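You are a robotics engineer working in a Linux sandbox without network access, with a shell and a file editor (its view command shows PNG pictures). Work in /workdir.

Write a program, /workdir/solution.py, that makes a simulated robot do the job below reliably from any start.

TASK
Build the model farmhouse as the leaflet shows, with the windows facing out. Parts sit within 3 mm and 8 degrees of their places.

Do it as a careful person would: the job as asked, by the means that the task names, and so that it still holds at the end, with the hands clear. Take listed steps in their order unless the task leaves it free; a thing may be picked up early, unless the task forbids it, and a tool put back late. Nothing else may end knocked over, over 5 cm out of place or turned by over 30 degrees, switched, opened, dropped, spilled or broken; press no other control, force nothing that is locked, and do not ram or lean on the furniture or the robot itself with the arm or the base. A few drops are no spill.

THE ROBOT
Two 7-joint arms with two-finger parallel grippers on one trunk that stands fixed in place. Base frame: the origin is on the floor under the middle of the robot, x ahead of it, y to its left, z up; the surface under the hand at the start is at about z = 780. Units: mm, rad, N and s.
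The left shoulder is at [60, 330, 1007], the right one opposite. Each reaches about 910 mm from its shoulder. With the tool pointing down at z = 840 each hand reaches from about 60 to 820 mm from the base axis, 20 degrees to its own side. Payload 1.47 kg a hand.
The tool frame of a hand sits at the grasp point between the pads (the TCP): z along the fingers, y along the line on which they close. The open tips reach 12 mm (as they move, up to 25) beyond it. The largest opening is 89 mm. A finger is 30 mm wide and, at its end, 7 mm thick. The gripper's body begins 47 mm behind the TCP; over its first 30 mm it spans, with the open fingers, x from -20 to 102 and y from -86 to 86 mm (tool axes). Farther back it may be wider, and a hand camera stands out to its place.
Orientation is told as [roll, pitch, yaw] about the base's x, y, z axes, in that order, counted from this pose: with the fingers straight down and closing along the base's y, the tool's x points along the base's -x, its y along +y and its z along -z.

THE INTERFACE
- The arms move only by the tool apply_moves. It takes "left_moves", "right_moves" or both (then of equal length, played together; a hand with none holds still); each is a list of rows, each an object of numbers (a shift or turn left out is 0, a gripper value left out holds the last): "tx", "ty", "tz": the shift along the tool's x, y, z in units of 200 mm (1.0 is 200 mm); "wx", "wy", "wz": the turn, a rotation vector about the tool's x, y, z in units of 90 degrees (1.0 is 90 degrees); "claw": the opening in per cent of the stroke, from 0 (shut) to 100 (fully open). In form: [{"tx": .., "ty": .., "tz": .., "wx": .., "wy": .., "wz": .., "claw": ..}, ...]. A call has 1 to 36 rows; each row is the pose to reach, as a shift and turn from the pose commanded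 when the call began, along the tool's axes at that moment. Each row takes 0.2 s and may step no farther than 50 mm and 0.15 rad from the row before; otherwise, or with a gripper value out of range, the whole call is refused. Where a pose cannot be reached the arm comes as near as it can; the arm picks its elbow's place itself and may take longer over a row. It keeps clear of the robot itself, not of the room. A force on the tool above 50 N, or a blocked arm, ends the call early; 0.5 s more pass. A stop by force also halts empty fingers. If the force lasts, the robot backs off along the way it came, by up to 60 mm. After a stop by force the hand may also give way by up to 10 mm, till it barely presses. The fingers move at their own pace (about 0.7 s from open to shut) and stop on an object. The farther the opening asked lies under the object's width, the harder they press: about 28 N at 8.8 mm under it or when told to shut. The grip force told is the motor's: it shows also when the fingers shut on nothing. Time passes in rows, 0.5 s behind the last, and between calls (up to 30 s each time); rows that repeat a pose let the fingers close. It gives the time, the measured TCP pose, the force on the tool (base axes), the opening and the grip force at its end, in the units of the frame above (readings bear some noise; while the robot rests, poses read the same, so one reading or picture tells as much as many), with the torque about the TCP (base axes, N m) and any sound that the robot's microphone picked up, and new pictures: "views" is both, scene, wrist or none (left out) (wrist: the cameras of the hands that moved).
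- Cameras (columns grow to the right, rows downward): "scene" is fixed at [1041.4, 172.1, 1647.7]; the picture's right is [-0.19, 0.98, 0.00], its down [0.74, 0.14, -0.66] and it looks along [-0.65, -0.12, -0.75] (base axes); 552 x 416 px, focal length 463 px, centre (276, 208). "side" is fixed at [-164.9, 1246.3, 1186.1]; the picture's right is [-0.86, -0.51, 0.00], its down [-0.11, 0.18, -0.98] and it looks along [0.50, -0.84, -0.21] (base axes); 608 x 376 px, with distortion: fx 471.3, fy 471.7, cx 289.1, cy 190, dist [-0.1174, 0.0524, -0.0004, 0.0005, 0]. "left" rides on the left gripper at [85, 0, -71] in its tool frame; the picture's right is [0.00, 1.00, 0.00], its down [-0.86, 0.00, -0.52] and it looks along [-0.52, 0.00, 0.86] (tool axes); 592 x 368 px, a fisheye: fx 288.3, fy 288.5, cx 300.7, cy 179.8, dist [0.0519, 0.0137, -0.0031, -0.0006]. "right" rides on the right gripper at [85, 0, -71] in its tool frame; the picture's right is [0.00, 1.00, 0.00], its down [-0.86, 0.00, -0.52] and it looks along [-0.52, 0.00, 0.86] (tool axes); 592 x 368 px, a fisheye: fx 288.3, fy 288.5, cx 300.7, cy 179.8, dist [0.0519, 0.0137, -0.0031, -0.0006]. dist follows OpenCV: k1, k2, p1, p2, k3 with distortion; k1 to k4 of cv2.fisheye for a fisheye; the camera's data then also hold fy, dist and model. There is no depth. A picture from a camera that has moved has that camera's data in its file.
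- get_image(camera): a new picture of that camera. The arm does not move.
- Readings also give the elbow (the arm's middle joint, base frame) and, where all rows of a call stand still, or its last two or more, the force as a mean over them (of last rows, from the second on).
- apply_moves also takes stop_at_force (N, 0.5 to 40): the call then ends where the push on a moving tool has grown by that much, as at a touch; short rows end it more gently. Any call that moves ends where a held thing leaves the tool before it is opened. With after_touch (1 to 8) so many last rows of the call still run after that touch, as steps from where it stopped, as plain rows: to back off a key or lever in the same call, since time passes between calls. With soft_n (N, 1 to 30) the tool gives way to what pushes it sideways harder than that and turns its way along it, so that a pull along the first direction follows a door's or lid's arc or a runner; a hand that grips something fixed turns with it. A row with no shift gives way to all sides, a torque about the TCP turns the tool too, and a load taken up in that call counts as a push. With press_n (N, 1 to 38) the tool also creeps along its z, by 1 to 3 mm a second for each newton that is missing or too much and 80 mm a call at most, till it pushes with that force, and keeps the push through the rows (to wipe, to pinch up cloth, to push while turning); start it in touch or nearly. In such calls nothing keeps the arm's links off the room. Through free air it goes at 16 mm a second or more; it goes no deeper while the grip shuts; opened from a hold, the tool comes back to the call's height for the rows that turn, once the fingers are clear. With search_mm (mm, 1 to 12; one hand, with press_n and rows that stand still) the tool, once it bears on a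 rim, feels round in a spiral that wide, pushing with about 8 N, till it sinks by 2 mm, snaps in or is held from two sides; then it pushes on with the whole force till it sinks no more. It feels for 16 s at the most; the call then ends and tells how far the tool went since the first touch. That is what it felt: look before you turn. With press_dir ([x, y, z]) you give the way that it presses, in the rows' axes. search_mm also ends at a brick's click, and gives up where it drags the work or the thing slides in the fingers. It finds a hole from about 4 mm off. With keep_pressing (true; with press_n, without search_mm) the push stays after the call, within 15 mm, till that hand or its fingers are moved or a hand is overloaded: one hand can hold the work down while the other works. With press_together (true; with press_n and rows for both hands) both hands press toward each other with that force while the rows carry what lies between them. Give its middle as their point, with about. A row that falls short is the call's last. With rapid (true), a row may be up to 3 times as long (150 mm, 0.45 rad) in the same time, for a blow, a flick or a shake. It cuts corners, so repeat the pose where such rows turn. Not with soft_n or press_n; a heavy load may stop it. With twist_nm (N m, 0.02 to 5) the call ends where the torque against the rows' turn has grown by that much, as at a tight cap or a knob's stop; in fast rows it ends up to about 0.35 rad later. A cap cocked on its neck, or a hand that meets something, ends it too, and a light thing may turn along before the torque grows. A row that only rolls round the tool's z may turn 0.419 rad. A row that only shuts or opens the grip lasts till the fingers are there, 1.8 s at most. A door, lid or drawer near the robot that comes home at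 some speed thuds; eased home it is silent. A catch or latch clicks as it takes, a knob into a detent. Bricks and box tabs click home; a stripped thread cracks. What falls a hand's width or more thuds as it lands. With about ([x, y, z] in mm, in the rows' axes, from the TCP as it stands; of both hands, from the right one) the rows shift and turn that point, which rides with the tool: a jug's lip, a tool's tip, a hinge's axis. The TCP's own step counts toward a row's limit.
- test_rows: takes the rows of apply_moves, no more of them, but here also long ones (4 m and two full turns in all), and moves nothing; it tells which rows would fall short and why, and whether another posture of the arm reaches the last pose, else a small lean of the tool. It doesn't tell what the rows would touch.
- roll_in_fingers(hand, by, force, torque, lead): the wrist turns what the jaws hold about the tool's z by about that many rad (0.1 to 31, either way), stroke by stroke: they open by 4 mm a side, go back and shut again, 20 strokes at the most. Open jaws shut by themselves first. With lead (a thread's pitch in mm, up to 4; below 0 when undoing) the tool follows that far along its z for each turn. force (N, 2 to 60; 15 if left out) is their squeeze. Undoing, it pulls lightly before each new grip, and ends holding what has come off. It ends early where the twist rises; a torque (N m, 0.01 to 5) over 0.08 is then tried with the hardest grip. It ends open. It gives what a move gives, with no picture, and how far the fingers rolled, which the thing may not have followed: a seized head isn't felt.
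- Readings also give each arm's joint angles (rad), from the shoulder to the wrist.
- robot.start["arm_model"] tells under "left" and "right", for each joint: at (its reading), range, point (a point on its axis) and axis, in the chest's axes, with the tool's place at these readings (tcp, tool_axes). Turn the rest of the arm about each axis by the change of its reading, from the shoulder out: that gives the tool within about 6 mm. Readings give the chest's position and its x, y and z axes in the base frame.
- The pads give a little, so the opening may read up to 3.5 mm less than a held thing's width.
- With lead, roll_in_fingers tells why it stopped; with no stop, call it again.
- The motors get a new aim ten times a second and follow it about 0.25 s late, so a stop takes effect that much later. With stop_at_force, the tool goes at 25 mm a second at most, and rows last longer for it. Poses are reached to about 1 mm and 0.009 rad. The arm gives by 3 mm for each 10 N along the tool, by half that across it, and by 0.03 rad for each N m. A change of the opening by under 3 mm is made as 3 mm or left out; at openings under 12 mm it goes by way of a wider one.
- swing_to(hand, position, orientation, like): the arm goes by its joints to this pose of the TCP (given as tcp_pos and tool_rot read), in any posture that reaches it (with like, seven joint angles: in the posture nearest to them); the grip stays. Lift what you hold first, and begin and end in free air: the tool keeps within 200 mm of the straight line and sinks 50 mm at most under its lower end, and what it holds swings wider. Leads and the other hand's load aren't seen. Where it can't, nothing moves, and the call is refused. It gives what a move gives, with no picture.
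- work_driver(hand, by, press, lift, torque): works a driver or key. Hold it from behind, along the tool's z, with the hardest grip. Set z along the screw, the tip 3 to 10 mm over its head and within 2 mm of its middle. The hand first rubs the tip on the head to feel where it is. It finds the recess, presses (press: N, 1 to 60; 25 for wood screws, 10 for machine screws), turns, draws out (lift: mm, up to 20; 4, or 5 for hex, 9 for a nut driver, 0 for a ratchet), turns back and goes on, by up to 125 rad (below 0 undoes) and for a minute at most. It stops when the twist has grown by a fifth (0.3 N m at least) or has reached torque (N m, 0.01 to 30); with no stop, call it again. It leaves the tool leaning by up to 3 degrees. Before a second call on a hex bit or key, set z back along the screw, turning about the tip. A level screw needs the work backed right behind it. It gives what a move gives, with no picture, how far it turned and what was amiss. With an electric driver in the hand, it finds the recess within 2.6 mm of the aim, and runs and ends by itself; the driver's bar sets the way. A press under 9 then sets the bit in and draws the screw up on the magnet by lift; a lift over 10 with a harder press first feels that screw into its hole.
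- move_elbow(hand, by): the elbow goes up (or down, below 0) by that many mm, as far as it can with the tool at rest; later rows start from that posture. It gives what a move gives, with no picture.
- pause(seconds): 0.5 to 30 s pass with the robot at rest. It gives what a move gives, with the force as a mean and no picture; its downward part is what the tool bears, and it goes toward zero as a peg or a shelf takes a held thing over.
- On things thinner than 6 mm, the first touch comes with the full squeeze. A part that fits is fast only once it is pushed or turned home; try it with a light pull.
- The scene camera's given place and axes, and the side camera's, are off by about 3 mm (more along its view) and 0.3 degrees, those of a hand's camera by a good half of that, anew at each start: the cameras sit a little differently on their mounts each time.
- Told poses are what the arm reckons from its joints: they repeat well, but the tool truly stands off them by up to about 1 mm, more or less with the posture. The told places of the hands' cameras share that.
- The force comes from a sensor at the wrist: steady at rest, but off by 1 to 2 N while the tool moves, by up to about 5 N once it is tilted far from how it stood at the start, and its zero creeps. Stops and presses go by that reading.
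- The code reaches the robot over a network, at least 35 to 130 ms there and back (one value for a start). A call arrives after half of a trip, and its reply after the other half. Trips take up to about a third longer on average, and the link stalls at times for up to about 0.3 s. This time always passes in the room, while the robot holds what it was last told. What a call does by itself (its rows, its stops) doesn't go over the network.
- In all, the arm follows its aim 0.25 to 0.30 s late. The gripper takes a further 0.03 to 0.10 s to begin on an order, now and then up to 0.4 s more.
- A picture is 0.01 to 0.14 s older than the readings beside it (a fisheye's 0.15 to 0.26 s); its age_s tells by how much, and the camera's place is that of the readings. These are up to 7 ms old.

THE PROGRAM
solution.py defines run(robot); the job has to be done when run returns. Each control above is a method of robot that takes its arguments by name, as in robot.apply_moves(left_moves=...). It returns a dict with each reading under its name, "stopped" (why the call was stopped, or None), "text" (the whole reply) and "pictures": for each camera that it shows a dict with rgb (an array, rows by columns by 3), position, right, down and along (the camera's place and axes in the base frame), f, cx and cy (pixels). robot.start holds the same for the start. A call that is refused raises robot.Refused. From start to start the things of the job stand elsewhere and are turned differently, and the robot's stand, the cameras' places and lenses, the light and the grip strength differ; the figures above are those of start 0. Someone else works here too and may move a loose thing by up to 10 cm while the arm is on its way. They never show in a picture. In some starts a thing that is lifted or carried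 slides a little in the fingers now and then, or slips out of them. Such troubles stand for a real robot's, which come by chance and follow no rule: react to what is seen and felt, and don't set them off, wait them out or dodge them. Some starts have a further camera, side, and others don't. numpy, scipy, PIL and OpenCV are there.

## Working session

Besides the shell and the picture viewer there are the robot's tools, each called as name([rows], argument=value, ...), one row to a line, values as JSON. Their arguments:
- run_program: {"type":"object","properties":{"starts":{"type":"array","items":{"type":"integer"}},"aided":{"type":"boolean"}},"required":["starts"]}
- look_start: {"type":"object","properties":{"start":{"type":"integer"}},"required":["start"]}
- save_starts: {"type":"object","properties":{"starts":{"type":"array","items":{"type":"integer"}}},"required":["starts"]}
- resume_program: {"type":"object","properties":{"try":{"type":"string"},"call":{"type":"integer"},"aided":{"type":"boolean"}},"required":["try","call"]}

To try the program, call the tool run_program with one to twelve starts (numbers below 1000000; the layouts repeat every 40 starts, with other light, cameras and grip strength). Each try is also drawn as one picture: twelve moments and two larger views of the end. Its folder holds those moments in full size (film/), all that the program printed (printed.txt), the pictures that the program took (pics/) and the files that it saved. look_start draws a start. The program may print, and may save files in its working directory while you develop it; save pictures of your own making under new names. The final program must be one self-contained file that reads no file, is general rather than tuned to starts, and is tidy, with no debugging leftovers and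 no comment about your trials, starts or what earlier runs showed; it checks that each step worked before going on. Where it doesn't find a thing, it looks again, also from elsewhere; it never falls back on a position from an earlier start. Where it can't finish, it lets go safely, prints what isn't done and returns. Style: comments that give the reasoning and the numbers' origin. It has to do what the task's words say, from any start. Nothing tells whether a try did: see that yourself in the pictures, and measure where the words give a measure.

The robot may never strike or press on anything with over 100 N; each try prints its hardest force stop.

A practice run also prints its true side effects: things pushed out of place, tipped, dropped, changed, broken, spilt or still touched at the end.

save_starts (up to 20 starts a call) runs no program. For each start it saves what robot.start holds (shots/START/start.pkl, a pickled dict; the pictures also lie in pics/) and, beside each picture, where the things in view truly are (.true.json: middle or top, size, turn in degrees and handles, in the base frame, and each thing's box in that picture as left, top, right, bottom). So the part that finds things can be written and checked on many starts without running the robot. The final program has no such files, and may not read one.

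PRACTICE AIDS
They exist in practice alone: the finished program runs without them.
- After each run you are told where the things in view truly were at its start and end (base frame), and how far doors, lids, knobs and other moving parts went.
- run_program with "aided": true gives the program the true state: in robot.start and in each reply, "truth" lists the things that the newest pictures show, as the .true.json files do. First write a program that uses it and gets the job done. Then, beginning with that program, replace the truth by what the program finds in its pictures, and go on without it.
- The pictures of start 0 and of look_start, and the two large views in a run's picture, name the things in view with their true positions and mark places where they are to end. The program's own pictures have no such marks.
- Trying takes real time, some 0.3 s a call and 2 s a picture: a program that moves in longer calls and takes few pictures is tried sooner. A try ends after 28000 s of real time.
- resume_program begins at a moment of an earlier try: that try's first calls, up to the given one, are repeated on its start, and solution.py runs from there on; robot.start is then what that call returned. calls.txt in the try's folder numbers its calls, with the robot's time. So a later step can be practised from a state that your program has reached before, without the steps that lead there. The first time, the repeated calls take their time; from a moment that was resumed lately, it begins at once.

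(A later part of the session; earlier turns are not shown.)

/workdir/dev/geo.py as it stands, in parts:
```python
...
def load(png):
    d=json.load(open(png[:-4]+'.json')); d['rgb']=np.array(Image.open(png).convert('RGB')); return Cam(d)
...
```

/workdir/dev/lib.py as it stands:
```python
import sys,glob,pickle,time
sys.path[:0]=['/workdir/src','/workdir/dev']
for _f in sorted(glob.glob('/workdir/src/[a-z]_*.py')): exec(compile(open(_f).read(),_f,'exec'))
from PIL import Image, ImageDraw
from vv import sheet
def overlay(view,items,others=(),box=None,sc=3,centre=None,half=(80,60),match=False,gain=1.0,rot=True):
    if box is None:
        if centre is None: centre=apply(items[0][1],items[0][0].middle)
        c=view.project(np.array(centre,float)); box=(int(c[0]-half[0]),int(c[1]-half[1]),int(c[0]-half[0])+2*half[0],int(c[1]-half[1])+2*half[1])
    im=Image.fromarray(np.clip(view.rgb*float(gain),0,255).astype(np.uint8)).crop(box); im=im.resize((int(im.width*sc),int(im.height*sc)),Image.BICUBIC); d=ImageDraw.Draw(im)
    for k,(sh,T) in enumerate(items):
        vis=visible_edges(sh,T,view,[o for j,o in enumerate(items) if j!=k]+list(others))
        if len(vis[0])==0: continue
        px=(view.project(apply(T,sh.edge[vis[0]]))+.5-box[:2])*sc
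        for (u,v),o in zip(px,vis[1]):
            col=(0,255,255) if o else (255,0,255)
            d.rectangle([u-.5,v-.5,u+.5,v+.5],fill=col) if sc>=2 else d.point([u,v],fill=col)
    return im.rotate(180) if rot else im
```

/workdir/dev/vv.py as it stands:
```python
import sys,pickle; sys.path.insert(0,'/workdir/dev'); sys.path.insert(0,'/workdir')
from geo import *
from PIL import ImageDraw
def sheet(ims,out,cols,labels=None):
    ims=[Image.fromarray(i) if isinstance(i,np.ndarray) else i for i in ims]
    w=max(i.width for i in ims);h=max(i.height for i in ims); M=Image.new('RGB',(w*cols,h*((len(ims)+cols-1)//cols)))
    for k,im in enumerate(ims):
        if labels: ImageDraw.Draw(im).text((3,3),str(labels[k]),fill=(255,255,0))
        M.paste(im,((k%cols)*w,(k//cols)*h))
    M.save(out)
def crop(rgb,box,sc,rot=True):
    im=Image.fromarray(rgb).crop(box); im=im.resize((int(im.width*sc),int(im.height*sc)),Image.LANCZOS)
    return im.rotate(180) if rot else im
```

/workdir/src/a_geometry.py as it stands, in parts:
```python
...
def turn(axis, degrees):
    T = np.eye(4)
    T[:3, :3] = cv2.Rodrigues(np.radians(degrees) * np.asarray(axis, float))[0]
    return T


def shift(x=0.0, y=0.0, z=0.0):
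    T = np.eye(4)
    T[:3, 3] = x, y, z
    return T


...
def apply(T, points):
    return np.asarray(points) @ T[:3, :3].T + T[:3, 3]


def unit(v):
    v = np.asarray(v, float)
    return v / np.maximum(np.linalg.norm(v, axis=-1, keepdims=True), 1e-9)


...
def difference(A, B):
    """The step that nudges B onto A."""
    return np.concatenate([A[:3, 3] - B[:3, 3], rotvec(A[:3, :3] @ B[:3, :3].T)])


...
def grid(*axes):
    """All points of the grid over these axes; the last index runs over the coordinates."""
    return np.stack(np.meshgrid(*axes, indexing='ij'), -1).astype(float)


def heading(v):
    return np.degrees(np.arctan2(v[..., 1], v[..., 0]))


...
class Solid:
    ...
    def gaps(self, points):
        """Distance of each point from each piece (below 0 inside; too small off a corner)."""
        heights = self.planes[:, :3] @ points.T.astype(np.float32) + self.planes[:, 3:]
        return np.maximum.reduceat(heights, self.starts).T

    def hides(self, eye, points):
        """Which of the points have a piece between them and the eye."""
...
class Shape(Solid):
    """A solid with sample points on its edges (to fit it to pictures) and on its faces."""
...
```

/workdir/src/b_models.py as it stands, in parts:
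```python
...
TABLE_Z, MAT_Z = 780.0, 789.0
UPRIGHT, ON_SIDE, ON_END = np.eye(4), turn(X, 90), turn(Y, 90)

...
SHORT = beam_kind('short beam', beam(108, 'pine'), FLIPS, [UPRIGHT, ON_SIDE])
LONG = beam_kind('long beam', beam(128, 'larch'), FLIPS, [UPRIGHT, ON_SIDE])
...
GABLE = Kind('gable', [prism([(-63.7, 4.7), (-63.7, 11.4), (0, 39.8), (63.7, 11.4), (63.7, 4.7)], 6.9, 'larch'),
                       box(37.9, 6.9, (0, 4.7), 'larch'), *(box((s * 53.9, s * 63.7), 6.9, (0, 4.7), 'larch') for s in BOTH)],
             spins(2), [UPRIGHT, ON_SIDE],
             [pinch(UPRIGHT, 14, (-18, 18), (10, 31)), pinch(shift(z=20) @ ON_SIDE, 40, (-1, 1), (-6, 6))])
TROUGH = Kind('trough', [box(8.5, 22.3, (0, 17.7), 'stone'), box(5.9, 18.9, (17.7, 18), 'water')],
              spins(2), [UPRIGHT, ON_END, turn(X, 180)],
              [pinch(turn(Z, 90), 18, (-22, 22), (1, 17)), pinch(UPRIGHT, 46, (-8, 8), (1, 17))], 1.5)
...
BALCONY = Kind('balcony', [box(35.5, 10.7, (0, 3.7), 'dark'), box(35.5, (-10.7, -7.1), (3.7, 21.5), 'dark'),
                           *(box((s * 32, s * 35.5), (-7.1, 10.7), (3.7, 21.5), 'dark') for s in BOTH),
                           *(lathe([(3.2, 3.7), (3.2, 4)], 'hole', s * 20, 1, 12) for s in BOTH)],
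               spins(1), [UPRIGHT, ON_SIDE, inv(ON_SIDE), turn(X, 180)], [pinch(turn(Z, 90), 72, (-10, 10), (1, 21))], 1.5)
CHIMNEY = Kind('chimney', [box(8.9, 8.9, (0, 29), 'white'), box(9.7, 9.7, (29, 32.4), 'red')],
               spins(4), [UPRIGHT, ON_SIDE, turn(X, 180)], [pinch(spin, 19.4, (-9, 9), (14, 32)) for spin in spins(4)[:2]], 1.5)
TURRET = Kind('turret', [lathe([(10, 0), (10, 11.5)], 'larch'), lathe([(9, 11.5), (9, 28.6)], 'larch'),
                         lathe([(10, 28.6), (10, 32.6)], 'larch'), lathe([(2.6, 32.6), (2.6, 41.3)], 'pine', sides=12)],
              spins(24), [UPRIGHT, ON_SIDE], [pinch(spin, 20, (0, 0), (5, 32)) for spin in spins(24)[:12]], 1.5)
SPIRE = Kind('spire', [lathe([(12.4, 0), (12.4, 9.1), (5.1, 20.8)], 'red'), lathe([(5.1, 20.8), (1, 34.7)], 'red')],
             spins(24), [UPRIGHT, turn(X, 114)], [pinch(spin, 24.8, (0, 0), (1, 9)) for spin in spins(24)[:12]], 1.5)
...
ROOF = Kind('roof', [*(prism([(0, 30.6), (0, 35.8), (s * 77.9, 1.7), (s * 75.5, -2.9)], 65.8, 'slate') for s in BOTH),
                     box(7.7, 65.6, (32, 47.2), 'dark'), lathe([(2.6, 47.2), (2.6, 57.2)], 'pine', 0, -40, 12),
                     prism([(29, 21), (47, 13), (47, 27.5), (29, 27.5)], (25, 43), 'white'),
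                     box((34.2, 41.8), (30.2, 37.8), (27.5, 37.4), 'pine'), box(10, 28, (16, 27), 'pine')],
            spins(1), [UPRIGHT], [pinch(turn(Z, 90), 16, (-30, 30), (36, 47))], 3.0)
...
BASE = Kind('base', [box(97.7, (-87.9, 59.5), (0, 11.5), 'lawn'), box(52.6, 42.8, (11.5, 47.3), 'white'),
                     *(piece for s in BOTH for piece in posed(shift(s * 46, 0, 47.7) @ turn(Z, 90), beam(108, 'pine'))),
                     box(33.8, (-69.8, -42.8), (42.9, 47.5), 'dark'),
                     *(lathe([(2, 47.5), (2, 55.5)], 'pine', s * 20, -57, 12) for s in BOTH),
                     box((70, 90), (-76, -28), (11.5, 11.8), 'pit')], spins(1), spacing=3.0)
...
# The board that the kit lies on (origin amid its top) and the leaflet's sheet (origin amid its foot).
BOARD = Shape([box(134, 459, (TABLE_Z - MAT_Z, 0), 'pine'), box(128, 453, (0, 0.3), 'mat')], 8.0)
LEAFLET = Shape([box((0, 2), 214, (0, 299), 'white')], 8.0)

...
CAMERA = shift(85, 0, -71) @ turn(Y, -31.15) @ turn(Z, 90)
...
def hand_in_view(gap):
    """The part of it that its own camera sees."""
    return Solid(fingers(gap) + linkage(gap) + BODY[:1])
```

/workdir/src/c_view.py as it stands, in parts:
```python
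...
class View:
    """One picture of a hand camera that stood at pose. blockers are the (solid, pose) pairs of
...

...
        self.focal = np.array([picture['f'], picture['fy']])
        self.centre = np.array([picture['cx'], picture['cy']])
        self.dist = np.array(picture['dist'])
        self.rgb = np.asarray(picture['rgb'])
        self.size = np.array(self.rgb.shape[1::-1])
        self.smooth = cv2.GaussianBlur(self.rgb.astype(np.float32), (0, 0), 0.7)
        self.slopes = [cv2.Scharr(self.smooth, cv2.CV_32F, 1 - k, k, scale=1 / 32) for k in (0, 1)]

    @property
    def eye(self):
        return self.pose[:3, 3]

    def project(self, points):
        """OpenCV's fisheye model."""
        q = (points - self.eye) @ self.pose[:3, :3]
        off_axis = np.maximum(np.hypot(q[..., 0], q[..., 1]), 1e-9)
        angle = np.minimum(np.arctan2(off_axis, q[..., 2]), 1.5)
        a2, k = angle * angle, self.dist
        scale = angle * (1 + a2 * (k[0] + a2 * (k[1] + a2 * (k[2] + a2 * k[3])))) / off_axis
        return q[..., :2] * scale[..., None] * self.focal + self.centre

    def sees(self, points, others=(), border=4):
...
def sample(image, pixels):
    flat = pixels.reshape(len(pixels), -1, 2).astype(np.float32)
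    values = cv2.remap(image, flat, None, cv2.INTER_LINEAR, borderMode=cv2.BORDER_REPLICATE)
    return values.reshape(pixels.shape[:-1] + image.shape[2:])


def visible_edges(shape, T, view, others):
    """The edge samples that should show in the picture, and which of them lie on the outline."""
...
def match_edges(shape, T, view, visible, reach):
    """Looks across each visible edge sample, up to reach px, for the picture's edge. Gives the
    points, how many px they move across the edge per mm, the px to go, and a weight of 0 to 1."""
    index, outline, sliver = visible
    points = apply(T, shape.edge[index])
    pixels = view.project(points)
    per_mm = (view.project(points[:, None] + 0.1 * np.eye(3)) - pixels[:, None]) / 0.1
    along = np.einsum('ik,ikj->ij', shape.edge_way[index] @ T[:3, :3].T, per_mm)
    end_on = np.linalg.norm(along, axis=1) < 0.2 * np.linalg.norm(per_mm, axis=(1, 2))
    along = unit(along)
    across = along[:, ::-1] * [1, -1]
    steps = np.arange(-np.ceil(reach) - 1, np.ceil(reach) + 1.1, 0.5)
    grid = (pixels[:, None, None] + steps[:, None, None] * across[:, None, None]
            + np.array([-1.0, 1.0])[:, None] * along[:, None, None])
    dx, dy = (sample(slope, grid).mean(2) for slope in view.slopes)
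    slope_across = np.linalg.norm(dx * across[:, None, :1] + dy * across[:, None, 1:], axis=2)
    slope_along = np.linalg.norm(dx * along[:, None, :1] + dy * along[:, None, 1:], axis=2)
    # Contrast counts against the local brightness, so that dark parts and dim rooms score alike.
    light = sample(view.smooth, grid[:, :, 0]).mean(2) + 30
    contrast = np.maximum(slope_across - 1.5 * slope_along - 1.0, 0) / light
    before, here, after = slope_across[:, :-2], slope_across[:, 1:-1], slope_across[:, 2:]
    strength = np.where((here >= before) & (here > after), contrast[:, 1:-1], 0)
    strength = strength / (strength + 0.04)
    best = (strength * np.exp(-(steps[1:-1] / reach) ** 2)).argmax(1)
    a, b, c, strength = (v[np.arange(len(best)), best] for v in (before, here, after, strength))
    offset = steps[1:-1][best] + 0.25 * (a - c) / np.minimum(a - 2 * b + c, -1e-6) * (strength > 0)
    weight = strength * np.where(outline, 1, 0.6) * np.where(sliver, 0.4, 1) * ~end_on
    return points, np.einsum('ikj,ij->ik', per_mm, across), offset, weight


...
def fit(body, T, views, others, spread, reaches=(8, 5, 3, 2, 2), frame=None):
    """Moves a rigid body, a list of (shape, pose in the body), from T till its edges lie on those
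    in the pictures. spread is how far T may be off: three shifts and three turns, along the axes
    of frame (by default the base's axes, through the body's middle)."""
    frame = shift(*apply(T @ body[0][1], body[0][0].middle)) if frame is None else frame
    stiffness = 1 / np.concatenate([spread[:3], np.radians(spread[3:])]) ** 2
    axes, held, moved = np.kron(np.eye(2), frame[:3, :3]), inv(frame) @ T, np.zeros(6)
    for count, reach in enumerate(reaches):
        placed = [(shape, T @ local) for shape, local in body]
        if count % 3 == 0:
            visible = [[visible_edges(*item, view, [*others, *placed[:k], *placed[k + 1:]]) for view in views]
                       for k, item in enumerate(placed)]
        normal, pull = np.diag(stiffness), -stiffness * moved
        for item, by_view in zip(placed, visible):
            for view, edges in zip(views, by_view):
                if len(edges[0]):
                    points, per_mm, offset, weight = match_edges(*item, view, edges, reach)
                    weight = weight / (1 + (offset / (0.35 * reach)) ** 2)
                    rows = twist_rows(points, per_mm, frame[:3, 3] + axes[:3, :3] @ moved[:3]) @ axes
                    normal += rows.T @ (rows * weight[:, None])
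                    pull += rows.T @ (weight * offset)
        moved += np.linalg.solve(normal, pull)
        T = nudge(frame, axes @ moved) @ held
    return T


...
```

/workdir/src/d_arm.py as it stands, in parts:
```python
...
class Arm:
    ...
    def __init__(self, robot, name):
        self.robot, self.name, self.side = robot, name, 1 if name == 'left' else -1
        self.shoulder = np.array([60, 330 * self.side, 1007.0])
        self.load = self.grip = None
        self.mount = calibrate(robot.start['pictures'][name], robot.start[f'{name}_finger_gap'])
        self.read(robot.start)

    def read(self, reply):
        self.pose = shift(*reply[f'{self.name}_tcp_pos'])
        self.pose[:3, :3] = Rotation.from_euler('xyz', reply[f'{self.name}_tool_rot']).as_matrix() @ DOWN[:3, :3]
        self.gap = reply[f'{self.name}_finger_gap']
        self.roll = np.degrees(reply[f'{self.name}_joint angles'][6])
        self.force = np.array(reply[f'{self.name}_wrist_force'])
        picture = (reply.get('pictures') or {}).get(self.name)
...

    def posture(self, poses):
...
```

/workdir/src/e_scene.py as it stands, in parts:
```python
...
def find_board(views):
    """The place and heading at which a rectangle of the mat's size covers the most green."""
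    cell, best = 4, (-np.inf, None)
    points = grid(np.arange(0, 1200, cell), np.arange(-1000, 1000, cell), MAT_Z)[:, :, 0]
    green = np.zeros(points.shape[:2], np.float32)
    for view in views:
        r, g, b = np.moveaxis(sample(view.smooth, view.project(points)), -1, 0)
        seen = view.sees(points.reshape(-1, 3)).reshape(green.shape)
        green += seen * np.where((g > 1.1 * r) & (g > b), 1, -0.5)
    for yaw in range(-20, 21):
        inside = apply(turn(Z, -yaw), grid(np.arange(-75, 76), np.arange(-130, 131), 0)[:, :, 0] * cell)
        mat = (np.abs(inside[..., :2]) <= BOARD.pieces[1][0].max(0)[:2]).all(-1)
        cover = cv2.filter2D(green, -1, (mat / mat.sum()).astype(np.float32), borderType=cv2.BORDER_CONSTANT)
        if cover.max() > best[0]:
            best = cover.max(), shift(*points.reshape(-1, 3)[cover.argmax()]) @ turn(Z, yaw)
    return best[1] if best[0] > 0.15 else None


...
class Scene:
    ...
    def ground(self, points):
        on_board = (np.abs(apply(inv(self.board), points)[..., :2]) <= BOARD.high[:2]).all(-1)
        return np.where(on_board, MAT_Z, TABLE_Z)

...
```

```bash
cd /workdir
cat > dev/surv.py <<'EOF'
import sys; sys.path.insert(0,'/workdir/dev')
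from lib import *
import json,os
SURV=[1,2,3,6,11,17,19,22,24,26]
def load_survey(s,run='010'):
    D=pickle.load(open(f'/workdir/runs/{run}_start{s}/survey.pkl','rb'))
    return [View(l['pic'],l['pose']@CAMERA@l['mount'],[(hand_in_view(round(l['gap'])),l['pose'])]) for l in D['log']],D
NAMES={'farmhouse base':BASE,'model balcony':BALCONY,'model water trough':TROUGH,'long beam':LONG,'short beam':SHORT,'window beam':WINDOW,'model gable':GABLE}
def truth_pose(t):
    k=NAMES[t['name']]; T=shift(*t['centre'])@turn(Z,t['yaw'])
    if t['tilt']>80: T=T@ON_SIDE
    return k,T@shift(*-k.shape.middle)
def truths(D):
    out={}
    for L in D['truth']:
        for t in L or []: out[(t['name'],tuple(t['centre']))]=t
    return list(out.values())
EOF
cat > /tmp/t7.py <<'EOF'
import sys; sys.path.insert(0,'/workdir/dev')
from surv import *
from collections import defaultdict
C=defaultdict(list); names=set()
for s in SURV:
    views,D=load_survey(s); tr=truths(D); names|={t['name'] for t in tr}
    items=[truth_pose(t) for t in tr if t['name'] in NAMES and (t['tilt'] in(0,90))]
    sol=[(k.shape,T) for k,T in items]; err=[]; t0=time.time()
    for j,(k,T) in enumerate(items):
        c=apply(T,k.shape.middle); vs=[v for v in views if np.linalg.norm(v.eye-c)<380 and v.sees(c[None])[0]]
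        near=[o for i,o in enumerate(sol) if i!=j and np.linalg.norm(o[1][:3,3]-c)<200]
        T2=fit([(k.shape,UPRIGHT)],T,vs,near,[3,3,2,1,1,3],(3,2,2)); sol[j]=(k.shape,T2); err.append([*difference(T2,T)*[1,1,1,57,57,57],len(vs)])
    err=np.array(err); t0=time.time()-t0
    # mat extents
    B=D['board']; out=[]
    for axis,sg in((0,1),(0,-1),(1,1),(1,-1)):
        pass
    P=apply(B,grid(np.arange(-120,121,8.),np.arange(-440,441,8.),0).reshape(-1,3)); mats=[]
    for v in views:
        ok=v.sees(P,sol)&(unit(v.eye-P)[:,2]>.65); col=sample(v.smooth,v.project(P[ok])[:,None])[:,0]; mats.append(np.median(col,0))
    print(s,len(items),'err',err.mean(0).round(1),err.std(0).round(1),'minviews',err[:,6].min(),round(t0,1),'mat',np.mean(mats,0).round(),np.std(mats,0).round())
    for v,m in zip(views,mats):
        for j,(sh,T) in enumerate(sol):
            F=apply(T,sh.face+.3*sh.face_normal); N=sh.face_normal@T[:3,:3].T
            if np.linalg.norm(v.eye-F[0])>380: continue
            ok=dot(unit(v.eye-F),N)>.35
            ok[ok]=v.sees(F[ok],[o for o in sol if np.linalg.norm(o[1][:3,3]-F[0])<220])
            if not ok.any(): continue
            col=sample(v.smooth,v.project(F[ok])[:,None])[:,0]; l=np.log((col+8)/(m+8))
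            for p in set(sh.face_paint[ok]):
                for up in(0,1):
                    q=(sh.face_paint[ok]==p)&((N[ok][:,2]>.7)==up)
                    if q.any(): C[p,up].append(l[q])
print(names)
for k in sorted(C):
    l=np.vstack(C[k]); f=np.stack([l.mean(1),l[:,0]-l[:,1],l[:,1]-l[:,2]],1); q=np.percentile(f,[10,50,90],axis=0).T.round(2); print(k[0],k[1],len(l),*q)
EOF
python /tmp/t7.py
```

```text
1 16 err [-0.1  0.4 -0.8  0.2  0.3  0.1  4.6] [0.2 0.4 0.5 0.4 0.7 0.2 0.8] minviews 3.0 0.4 mat [ 85. 102.  86.] [15. 18. 14.]
2 16 err [ 0.1 -0.1  0.2  0.3  0.4 -0.1  4.7] [0.4 0.4 1.  0.7 0.8 0.1 1. ] minviews 2.0 0.4 mat [81. 98. 78.] [12. 14. 11.]
3 16 err [-0.1  0.4  0.   0.3  0.3 -0.   4.3] [0.3 0.3 0.5 0.6 0.7 0.1 1. ] minviews 2.0 0.4 mat [69. 88. 72.] [12. 15. 12.]
6 16 err [ 0.1 -0.1 -0.6  0.5  0.1 -0.1  4.6] [0.4 0.5 0.4 0.7 0.4 0.3 1. ] minviews 2.0 0.4 mat [82. 95. 75.] [29. 25. 20.]
11 16 err [-0.3 -0.3 -0.1  0.2  0.1 -0.   4.5] [0.2 0.3 0.3 0.4 0.5 0.2 1.1] minviews 2.0 0.4 mat [78. 96. 81.] [8. 9. 8.]
17 16 err [ 0.1  0.2 -0.1  0.2  0.3 -0.1  4.6] [0.3 0.3 0.4 0.4 0.7 0.3 0.9] minviews 3.0 0.4 mat [ 82. 102.  83.] [14. 16. 13.]
19 16 err [-0.2  0.8 -0.7  0.   0.2  0.4  4.8] [0.3 0.3 0.2 0.4 0.6 0.3 1. ] minviews 3.0 0.4 mat [ 86. 101.  80.] [11.  9.  8.]
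22 15 err [0.2 0.  0.2 0.  0.2 0.  4.7] [0.2 0.2 0.3 0.3 1.  0.3 0.9] minviews 3.0 0.4 mat [79. 94. 76.] [13. 10.  8.]
24 15 err [-0.  -0.7  0.5  0.6  0.2  0.1  4.4] [0.2 0.6 0.6 0.9 0.7 0.2 0.8] minviews 3.0 0.3 mat [81. 96. 78.] [13. 13. 12.]
26 15 err [-0.  -0.3  0.2  0.2  0.2 -0.2  4.9] [0.2 0.3 0.3 0.5 0.6 0.2 0.9] minviews 3.0 0.4 mat [76. 96. 79.] [12. 14. 11.]
{'short beam', 'model balcony', 'farmhouse base', 'long beam', 'model gable', 'window beam', 'model water trough'}
dark 0 11445 [-1.29 -0.9  -0.51] [0.22 0.44 0.56] [-0.02  0.05  0.13]
dark 1 21754 [-0.55 -0.12  0.11] [0.28 0.39 0.46] [-0.09 -0.03  0.04]
hole 0 28 [-0.6  -0.49 -0.29] [0.22 0.3  0.4 ] [-0.05 -0.02  0.02]
hole 1 616 [-1.06 -0.74 -0.39] [0.12 0.31 0.45] [-0.05 -0.    0.06]
larch 0 51547 [-0.92 -0.55 -0.19] [0.28 0.56 0.62] [0.09 0.25 0.33]
larch 1 88724 [-0.02  0.22  0.42] [0.46 0.55 0.61] [0.07 0.17 0.26]
lawn 0 2612 [-0.61 -0.49 -0.19] [-0.03  0.03  0.06] [0.15 0.33 0.43]
lawn 1 47106 [-0.04  0.31  0.51] [0.05 0.08 0.1 ] [0.25 0.29 0.32]
pine 0 46309 [-0.53 -0.12  0.25] [0.29 0.39 0.45] [0.11 0.2  0.28]
pine 1 72592 [0.41 0.65 0.8 ] [0.31 0.37 0.41] [0.08 0.13 0.18]
pit 0 28 [0.17 0.41 0.48] [0.01 0.06 0.09] [0.26 0.29 0.32]
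pit 1 3195 [-0.2   0.21  0.39] [0.02 0.06 0.09] [0.27 0.3  0.39]
stone 0 5063 [-0.82 -0.54 -0.27] [0.08 0.23 0.27] [-0.09 -0.05 -0.  ]
stone 1 4439 [0.01 0.23 0.45] [0.01 0.15 0.24] [-0.29 -0.17 -0.09]
water 0 72 [0.2  0.32 0.49] [-0.    0.08  0.15] [-0.31 -0.26 -0.19]
water 1 5607 [0.38 0.51 0.66] [-0.31 -0.21  0.01] [-0.43 -0.4  -0.31]
white 0 5180 [0.01 0.23 0.36] [0.14 0.21 0.24] [-0.03 -0.    0.08]
white 1 24492 [0.71 0.94 1.06] [0.18 0.22 0.24] [-0.18 -0.14 -0.12]
window 0 1543 [-0.59 -0.29  0.09] [0.12 0.19 0.29] [-0.14 -0.09 -0.02]
window 1 174 [-0.15  0.12  0.31] [0.31 0.39 0.44] [-0.04  0.03  0.11]
```

```bash
cd /workdir; cat > /tmp/t8.py <<'EOF'
import sys; sys.path.insert(0,'/workdir/dev')
from surv import *
M=np.array([[1/3,1,0],[1/3,-1,1],[1/3,0,-1]])
def ref(v,B):
    P=apply(B,grid(np.arange(-120,121,8.),np.arange(-440,441,8.),0).reshape(-1,3))
    ok=v.sees(P)&(unit(v.eye-P)[:,2]>.6); f=np.log(sample(v.smooth,v.project(P[ok])[:,None])[:,0]+8)@M
    return np.median(f[f[:,1]<np.median(f[:,1])],0)
for s in SURV:
    views,D=load_survey(s); st=pickle.load(open(f'shots/{s}/start.pkl','rb'))
    class R: start=st
    for h in('left','right'):
        r0=ref(Arm(R,h).view,D['board']); rs=np.array([ref(v,D['board']) for v,l in zip(views,D['log']) if l['hand']==h])
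        print(s,h,r0.round(2),(rs-r0).mean(0).round(2),rs.std(0).round(2))
# mat / rim size
ims=[]
for s in (2,17):
    views,D=load_survey(s); B=D['board']
    for axis,sg in((0,1),(0,-1),(1,1),(1,-1)):
        res=[]
        for u in (-.6,0,.6):
            t=np.arange(-25,25,.25); c=np.zeros(3); c[axis]=sg*(128,453)[axis]; c[1-axis]=u*(453,128)[axis]
            P=apply(B,c+t[:,None,None]*np.eye(3)[axis]*sg+np.linspace(-25,25,21)[None,:,None]*np.eye(3)[1-axis])
            v=min((v for v in views if v.sees(P[:,10]).all()),key=lambda v:np.linalg.norm(v.eye-P[100,10]),default=None)
            if v is None: continue
            f=np.median(np.log(sample(v.smooth,v.project(P))+8)@M,1)[:,1]; k=np.argmax(f>f[:20].mean()+.22); res.append(round(float(c[axis]+sg*t[k]),1))
        print(s,axis,sg,res)
EOF
python /tmp/t8.py
```

```text
1 left [ 4.67 -0.24  0.19] [-0.01  0.   -0.01] [0.11 0.01 0.01]
1 right [ 4.7  -0.22  0.18] [-0.15  0.01 -0.02] [0.16 0.01 0.01]
2 left [ 4.69 -0.2   0.22] [-0.21  0.   -0.  ] [0.15 0.01 0.01]
2 right [ 4.54 -0.22  0.22] [ 0.03  0.01 -0.01] [0.1  0.01 0.01]
3 left [ 4.74 -0.22  0.15] [-0.41 -0.03  0.02] [0.11 0.01 0.  ]
3 right [ 4.72 -0.2   0.17] [-0.22 -0.03  0.02] [0.12 0.01 0.01]
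6 left [ 4.54 -0.23  0.22] [-0.23  0.   -0.01] [0.17 0.01 0.01]
6 right [ 4.89 -0.16  0.24] [-0.19 -0.01 -0.01] [0.12 0.01 0.01]
11 left [ 4.57 -0.22  0.19] [-0.09  0.   -0.01] [0.08 0.01 0.01]
11 right [ 4.63 -0.28  0.18] [-0.08  0.01 -0.01] [0.04 0.01 0.01]
17 left [ 4.64 -0.22  0.18] [-0.12 -0.01  0.  ] [0.19 0.   0.  ]
17 right [ 4.75 -0.21  0.21] [-0.15 -0.    0.  ] [0.1  0.01 0.01]
19 left [ 4.71 -0.18  0.21] [-0.14 -0.01  0.01] [0.07 0.   0.01]
19 right [ 4.6  -0.21  0.22] [-0.03 -0.   -0.  ] [0.09 0.01 0.01]
22 left [ 4.61 -0.22  0.22] [-0.16  0.   -0.01] [0.11 0.   0.01]
22 right [ 4.59 -0.21  0.21] [-0.05  0.01 -0.01] [0.09 0.01 0.01]
24 left [ 4.7  -0.21  0.21] [-0.2   0.   -0.01] [0.14 0.01 0.01]
24 right [ 4.54 -0.22  0.19] [ 0.02  0.01 -0.01] [0.12 0.02 0.01]
26 left [ 4.61 -0.25  0.18] [-0.13  0.01 -0.01] [0.14 0.01 0.01]
26 right [ 4.65 -0.22  0.19] [-0.1   0.   -0.01] [0.14 0.01 0.01]
2 0 1 [128.0, 133.5, 103.0]
2 0 -1 [-118.8, -124.0, -129.2]
2 1 1 [432.0, 432.5, 458.2]
2 1 -1 [-450.8, -449.0, -448.0]
17 0 1 [137.5, 134.2, 127.0]
17 0 -1 [-120.2, -108.8, -128.5]
17 1 1 [428.0, 440.0, 454.8]
17 1 -1 [-455.5, -454.2, -428.0]
```

```bash
cd /workdir; python - <<'EOF'
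s=open('src/e_scene.py').read()
s=s.replace('''        mat = (np.abs(inside[..., :2]) <= BOARD.pieces[1][0].max(0)[:2]).all(-1)
''','''        mat = np.clip((MAT.high[:2] - np.abs(inside[..., :2])) / cell + 0.5, 0, 1).prod(-1)
''')
s=s.replace('''    return best[1] if best[0] > 0.15 else None
''','''    return fit([(MAT, UPRIGHT)], best[1], views, [], [5, 5, 0.1, 0.1, 0.1, 1], (5, 4, 3, 2)) if best[0] > 0.15 else None


def mat_tone(view, board):
    """The mat's tone as this camera shows it, against which all paints are judged."""
    points = apply(board, MAT.face)
    points = points[view.sees(points) & (unit(view.eye - points)[:, 2] > 0.5)]
    tones = sample(view.tones, view.project(points)[:, None])[:, 0]
    return np.median(tones[tones[:, 1] <= np.median(tones[:, 1])], axis=0) if len(points) > 50 else np.zeros(3)
''')
open('src/e_scene.py','w').write(s)
s=open('src/b_models.py').read()
s=s.replace('''BOARD = Shape([box(134, 459, (TABLE_Z - MAT_Z, 0), 'pine'), box(128, 453, (0, 0.3), 'mat')], 8.0)
''','''BOARD = Shape([box(134.5, 459.5, (TABLE_Z - MAT_Z, 0), 'pine')], 8.0)
MAT = Shape([box(128.5, 453.5, (-0.3, 0), 'mat')], 8.0)
''')
s=s.replace('''UPRIGHT, ON_SIDE, ON_END =''','''# A paint's tone on a level face, as logarithms against the mat's: brightness, red over green, green over blue.
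PAINTS = {'pine': (0.5, 0.39, 0.15), 'larch': (0.1, 0.56, 0.2), 'dark': (-0.25, 0.42, 0.0), 'lawn': (0.2, 0.08, 0.29),
          'white': (0.8, 0.22, -0.1), 'stone': (0.1, 0.22, -0.1), 'slate': (0.1, 0.26, -0.1), 'water': (0.4, -0.2, -0.4),
          'red': (0.0, 1.2, -0.15)}
UPRIGHT, ON_SIDE, ON_END =''')
open('src/b_models.py','w').write(s)
s=open('src/c_view.py').read()
s=s.replace('''    the hand and its load, which may stand in the picture."""

    def __init__(self, picture, pose, blockers=()):
        self.pose, self.blockers = pose, list(blockers)
''','''    the hand and its load, which may stand in the picture. cast is the camera's colour cast."""

    def __init__(self, picture, pose, blockers=(), cast=(0, 0, 0)):
        self.pose, self.blockers, self.cast = pose, list(blockers), np.float32(cast)
''')
s=s.replace('''    def project(self''','''    @functools.cached_property
    def tones(self):
        """The picture in the terms of PAINTS, with the mat's usual tone taken off."""
        mix = np.float32([[1 / 3, 1, 0], [1 / 3, -1, 1], [1 / 3, 0, -1]])
        return np.log(self.smooth + 8) @ mix - np.float32([4.65, -0.22, 0.2]) - self.cast

    def project(self''')
open('src/c_view.py','w').write(s)
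s=open('src/d_arm.py').read()
s=s.replace('''        self.load = self.grip = None
''','''        self.load, self.grip, self.cast = None, None, np.zeros(3)
''').replace('''        self.view = picture and View(picture, self.pose @ CAMERA @ self.mount, [(hand_in_view(round(self.gap)), self.pose)])
''','''        blockers = [(hand_in_view(round(self.gap)), self.pose)]
        self.view = picture and View(picture, self.pose @ CAMERA @ self.mount, blockers, self.cast)
''')
open('src/d_arm.py','w').write(s)
EOF
cat > src/f_find.py <<'EOF'


# ----------------------------------------------------------------------------------------------
# Finding parts in the pictures.
# ----------------------------------------------------------------------------------------------
def likeness(tones, paint, level=1.0):
    """0 to 1. Upright faces (level 0) are darker, and light and shade leave brightness a weak clue."""
    bright, warm, yellow = PAINTS[paint]
    misfit = (((tones[..., 0] - bright + 0.75 * (1 - level)) / 0.5) ** 2 + ((tones[..., 2] - yellow) / 0.12) ** 2
              + ((tones[..., 1] - warm) / (0.3 if paint == 'red' else 0.1)) ** 2)
    return np.exp(-misfit / 2)


def facing_tones(shape, T, view, others, chosen):
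    """The tones at those of the chosen face samples that the picture shows, and which they are."""
    points, normals = apply(T, shape.face + 0.3 * shape.face_normal), shape.face_normal @ T[:3, :3].T
    shown = chosen & (dot(unit(view.eye - points), normals) > 0.3)
    shown[shown] = view.sees(points[shown], [(shape, T), *others])
    return (sample(view.tones, view.project(points[shown])[:, None])[:, 0] if shown.any() else np.zeros((0, 3))), shown


def agreement(shape, T, views, others):
    """How well the pictures bear out the shape at T, from 0 to 1: edges and paint must both be there."""
    edges, paints = [np.zeros(8)], [np.zeros(8)]
    sparse = np.isin(shape.face_paint, list(PAINTS)) & (np.arange(len(shape.face)) % 4 == 0)
    for view in views:
        visible = visible_edges(shape, T, view, others)
        if len(visible[0]):
            _, _, offset, weight, wanted = match_edges(shape, T, view, visible, 2)
            edges.append((weight / np.maximum(wanted, 1e-6) * np.exp(-(offset / 1.3) ** 2))[wanted > 0.3])
        tones, shown = facing_tones(shape, T, view, others, sparse)
        level = np.maximum(shape.face_normal[shown] @ T[2, :3], 0)
        for paint in set(shape.face_paint[shown]):
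            own = shape.face_paint[shown] == paint
            paints.append(likeness(tones[own], paint, level[own]))
    return np.concatenate(edges).mean() * np.sqrt(np.concatenate(paints).mean())


def views_of(point, views, most=5):
    """The nearest pictures that have the point in them."""
    return sorted((v for v in views if v.sees(point[None])[0]), key=lambda v: np.linalg.norm(v.eye - point))[:most]


def near(point, solids, reach=110):
    return [(solid, T) for solid, T in solids if np.linalg.norm(apply(T, solid.middle) - point) < solid.radius + reach]


def overlap(shape, T, solids):
    """The share of the shape that would lie inside other things."""
    inner = apply(T, (shape.face - 2.5 * shape.face_normal)[::5])
    inside = np.zeros(len(inner), bool)
    for solid, at in near(inner.mean(0), solids, shape.radius):
        inside |= solid.gaps(apply(inv(at), inner)).min(1) < 0
    return inside.mean()


class Layers:
    """The pictures thrown onto level planes and averaged there. An edge or a paint that is really
    at a plane's height falls on the same cell from all pictures; all else is smeared."""
    CELL, STEP, WAYS, RIM = 2.0, 4.5, 8, 56

    def __init__(self, views, low, high):
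        self.views, self.low = views, np.asarray(low[:2]) - self.RIM * self.CELL
        self.shape = tuple((((np.asarray(high[:2]) - low[:2]) / self.CELL + 2 * self.RIM) // 8 * 8 + 8).astype(int))
        self.layers, self.open = {}, []
        for view in views:
            rays = grid(*[np.linspace(-2, 2, 201)] * 2, 1).reshape(-1, 3)
            points = apply(view.pose, 400 * unit(rays))
            hidden = view.project(points[~view.sees(points, border=-1000)])
            mask = np.full(view.size[::-1], 1, np.float32)
            for u, v in hidden[((hidden > -8) & (hidden < view.size + 8)).all(1)].round().astype(int):
                cv2.circle(mask, (u, v), 8, 0, -1)
            self.open.append(cv2.copyMakeBorder(mask[4:-4, 4:-4], 4, 4, 4, 4, cv2.BORDER_CONSTANT, value=0))

    def layer(self, k):
        """For the k-th plane above the table: the edges' strength in each direction, and each paint."""
        if k not in self.layers:
            total = np.zeros((self.WAYS + len(PAINTS), *self.shape), np.float32)
            count = np.full(self.shape, 0.15, np.float32)
            for view, unhidden in zip(self.views, self.open):
                # Only the cells within 300 mm of the camera are sharp enough. Their pixels vary smoothly.
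                first = np.clip((view.eye[:2] - 300 - self.low) / self.CELL // 8 * 8, 0, self.shape).astype(int)
                last = np.minimum(first + 304, self.shape)
                if (last <= first).any():
                    continue
                coarse = grid(*(low + self.CELL * (np.arange(a, b, 4) + 1.5) for low, a, b in zip(self.low, first, last)),
                              TABLE_Z + k * self.STEP)[:, :, 0]
                known = np.dstack([view.project(coarse), np.clip(3 * unit(view.eye - coarse)[..., 2] - 1.6, 0, 1)])
                fine = cv2.resize(known.astype(np.float32), None, fx=4, fy=4, interpolation=cv2.INTER_LINEAR)
                tones, weight = sample(view.tones, fine[..., :2]), sample(unhidden, fine[..., :2]) * fine[..., 2]
                slopes = [cv2.Scharr(tones * np.float32([1, 1.5, 1.5]), cv2.CV_32F, n, 1 - n, scale=1 / 32) for n in (0, 1)]
                xx, xy, yy = (cv2.transform(slopes[i] * slopes[j], np.ones((1, 3))) for i, j in ((0, 0), (0, 1), (1, 1)))
                size = np.sqrt(np.hypot(xx - yy, 2 * xy))
                strength, cos, sin = weight * size / (size + 0.08), (xx - yy) / (size ** 2 + 1e-9), 2 * xy / (size ** 2 + 1e-9)
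                window = np.s_[first[0]:last[0], first[1]:last[1]]
                for n, angle in enumerate(np.arange(self.WAYS) * 2 * np.pi / self.WAYS):
                    total[n][window] += strength * np.maximum(3 * (cos * float(np.cos(angle)) + sin * float(np.sin(angle))) - 2, 0)
                planes = np.moveaxis(np.ascontiguousarray(np.moveaxis(tones, -1, 0)), 0, -1)
                for n, paint in enumerate(PAINTS, self.WAYS):
                    total[n][window] += weight * likeness(planes, paint, 0.8)
                count[window] += weight
            self.layers[k] = (255 * total / count).astype(np.int16)
        return self.layers[k]

    def cells(self):
        """The points that are searched."""
        return grid(*(low + self.CELL * np.arange(self.RIM, n - self.RIM) for low, n in zip(self.low, self.shape)), 0)[:, :, 0]

    def mean(self, points, channels, height):
        total = np.zeros(np.subtract(self.shape, 2 * self.RIM), np.int16)
        cells = np.round(points[:, :2] / self.CELL).astype(int) + self.RIM
        for (i, j), k, channel in zip(cells, np.round((points[:, 2] + height - TABLE_Z) / self.STEP).astype(int), channels):
            total += self.layer(k)[channel, i:i + total.shape[0], j:j + total.shape[1]]
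        return total.astype(np.float32) / (255 * len(points))

    def search(self, kind, supports):
        """Poses at which the kind's edges and paints, as seen from above, turn up; the best first.
        supports maps the heights on which it might lie to the cells where it might."""
        shape, cells, found = kind.shape, self.cells(), []
        for rest in kind.rests:
            rest = lying(shape, rest)
            edges, ways, faces, paints = template(shape, rest)
            period = min([360, *(abs(heading(same[:3, 0])) for same in (rest @ twin @ inv(rest) for twin in kind.twins[1:])
                                 if same[2, 2] > 0.99)])
            yaws = np.linspace(0, period, int(np.ceil(period * shape.radius / 270)), endpoint=False)
            for height, allowed in supports.items():
                best, best_yaw = np.zeros(allowed.shape, np.float32), np.zeros(allowed.shape)
                for yaw in yaws:
                    way = np.round((ways + yaw) / 180 * self.WAYS).astype(int) % self.WAYS
                    score = (self.mean(apply(turn(Z, yaw), edges), way, height)
                             * np.sqrt(self.mean(apply(turn(Z, yaw), faces), self.WAYS + paints, height)))
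                    best_yaw[score > best] = yaw
                    np.maximum(best, score, out=best)
                best *= allowed
                peaks = np.argwhere((best == cv2.dilate(best, np.ones((7, 7)))) & (best > 0.06))
                found += [(best[i, j], shift(*cells[i, j, :2], height) @ turn(Z, best_yaw[i, j]) @ rest) for i, j in peaks]
        return sorted(found, key=lambda item: -item[0])


def lying(shape, rest):
    """The pose in which the shape, turned by rest, lies on the origin."""
    middle = apply(rest, shape.middle)
    return shift(-middle[0], -middle[1], -apply(rest, shape.corners)[:, 2].min()) @ rest


def template(shape, T):
    """A few dozen points of edges (with the heading across each) and of faces (with their paints)
    that show from above when the shape is at T."""
    def spread(keep, most):
        return np.flatnonzero(keep)[np.linspace(0, keep.sum() - 1, min(most, keep.sum())).astype(int)]

    above, up = apply(inv(T), [0, 0, 5000]), T[2, :3]
    rise = shape.edge_normals @ up
    edges = spread((rise > 0.3).any(1) & (shape.edge_sharp | (rise < 0.1).any(1)) & (np.abs(shape.edge_way @ up) < 0.6)
                   & ~shape.hides(above, shape.edge + 0.5 * shape.edge_out), 56)
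    faces = spread((shape.face_normal @ up > 0.3) & np.isin(shape.face_paint, list(PAINTS))
                   & ~shape.hides(above, shape.face + 0.5 * shape.face_normal), 24)
    return (apply(T, shape.edge[edges]), heading(shape.edge_way[edges] @ T[:3, :3].T) + 90,
            apply(T, shape.face[faces]), np.array([list(PAINTS).index(paint) for paint in shape.face_paint[faces]]))


def refine(kind, T, views, solids, spread=(4, 4, 3, 8, 8, 8), reaches=(6, 4, 3, 2, 2)):
    """The part fitted to the pictures from T on, and how well it then agrees with them."""
    middle = apply(T, kind.shape.middle)
    views, others = views_of(middle, views), near(middle, solids)
    T = fit([(kind.shape, UPRIGHT)], T, views, others, np.array(spread), reaches)
    return agreement(kind.shape, T, views, others), T
EOF
python - <<'EOF'
s=open('/workdir/src/c_view.py').read()
s=s.replace('''    points, how many px they move across the edge per mm, the px to go, and a weight of 0 to 1."""''','''    points, how many px they move across the edge per mm, the px to go, a weight of 0 to 1, and
    the weight that a perfect edge would have there."""''')
s=s.replace('''    weight = strength * np.where(outline, 1, 0.6) * np.where(sliver, 0.4, 1) * ~end_on
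    return points, np.einsum('ikj,ij->ik', per_mm, across), offset, weight
''','''    wanted = np.where(outline, 1, 0.6) * np.where(sliver, 0.4, 1) * ~end_on
    return points, np.einsum('ikj,ij->ik', per_mm, across), offset, strength * wanted, wanted
''').replace("points, per_mm, offset, weight = match_edges","points, per_mm, offset, weight, _ = match_edges")
open('/workdir/src/c_view.py','w').write(s)
s=open('/workdir/dev/surv.py').read()
a=s.index("    return [View"); b=s.index("NAMES=")
s=s[:a]+'''    class R: start=pickle.load(open(f'/workdir/shots/{s}/start.pkl','rb'))
    arms={h:Arm(R,h) for h in('left','right')}; D['board']=find_board([a.view for a in arms.values()])
    cast={h:mat_tone(a.view,D['board']) for h,a in arms.items()}
    return [View(l['pic'],l['pose']@CAMERA@l['mount'],[(hand_in_view(round(l['gap'])),l['pose'])],cast[l['hand']]) for l in D['log']],D
'''+s[b:]
open('/workdir/dev/surv.py','w').write(s)
EOF
cat > /tmp/t9.py <<'EOF'
import sys; sys.path.insert(0,'/workdir/dev')
from surv import *
s=int(sys.argv[1]); views,D=load_survey(s); B=D['board']; print(B[:3,3],heading(B[:3,0])); sc=Scene(B)
t=time.time(); L=Layers(views,B[:3,3]-[170,580,0],B[:3,3]+[250,580,0]); print(time.time()-t,L.shape)
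t=time.time(); l=L.layer(6); print(time.time()-t)
ims=[np.clip(l[:8].max(0),0,255).astype(np.uint8)[::-1,::-1],np.stack([l[9],l[8],l[10]],-1).astype(np.uint8)[::-1,::-1]]
l=L.layer(3); ims+=[np.clip(l[:8].max(0),0,255).astype(np.uint8)[::-1,::-1],np.stack([l[16],l[11],l[14]],-1).astype(np.uint8)[::-1,::-1]]
sheet([Image.fromarray(i).convert('RGB').resize((i.shape[1]*4//3,i.shape[0]*4//3)) for i in ims],'pics/m1.png',2)
g=sc.ground(L.cells()); on=(g>TABLE_Z).astype(np.uint8); sup={TABLE_Z:cv2.erode(on,np.ones((9,9)))==0,MAT_Z:cv2.dilate(on,np.ones((9,9)))>0}
for k in (BASE,ROOF,GABLE,LONG,SHORT,BALCONY,TROUGH,CHIMNEY,TURRET,SPIRE):
    t=time.time(); f=L.search(k,sup); t=time.time()-t; n={GABLE:6,LONG:10,SHORT:12}.get(k,4); t2=time.time()
    r=[refine(k,T,views,[]) for _,T in f[:n]]
    print(k.name,round(t,1),round(time.time()-t2,1),len(f),' | '.join('%.2f %.2f %d,%d,%d'%(a,b,*apply(T,k.shape.middle)) for (a,_),(b,T) in zip(f,r)))
EOF
python /tmp/t9.py 11
```

```text
[369.13988283 -50.25632531 788.95230698] 0.05620711867746033
0.48102593421936035 (np.int64(328), np.int64(696))
0.1252574920654297Traceback (most recent call last):
  File "/tmp/t9.py", line 11, in <module>
    t=time.time(); f=L.search(k,sup); t=time.time()-t; n={GABLE:6,LONG:10,SHORT:12}.get(k,4); t2=time.time()
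                     ~~~~~~~~^^^^^^^
  File "/workdir/src/f_find.py", line 130, in search
    score = (self.mean(apply(turn(Z, yaw), edges), way, height)
             ~~~~~~~~~^^^^^^^^^^^^^^^^^^^^^^^^^^^^^^^^^^^^^^^^^
  File "/workdir/src/f_find.py", line 113, in mean
    total += self.layer(k)[channel, i:i + total.shape[0], j:j + total.shape[1]]
ValueError: operands could not be broadcast together with shapes (216,584) (215,584) (216,584) 
```

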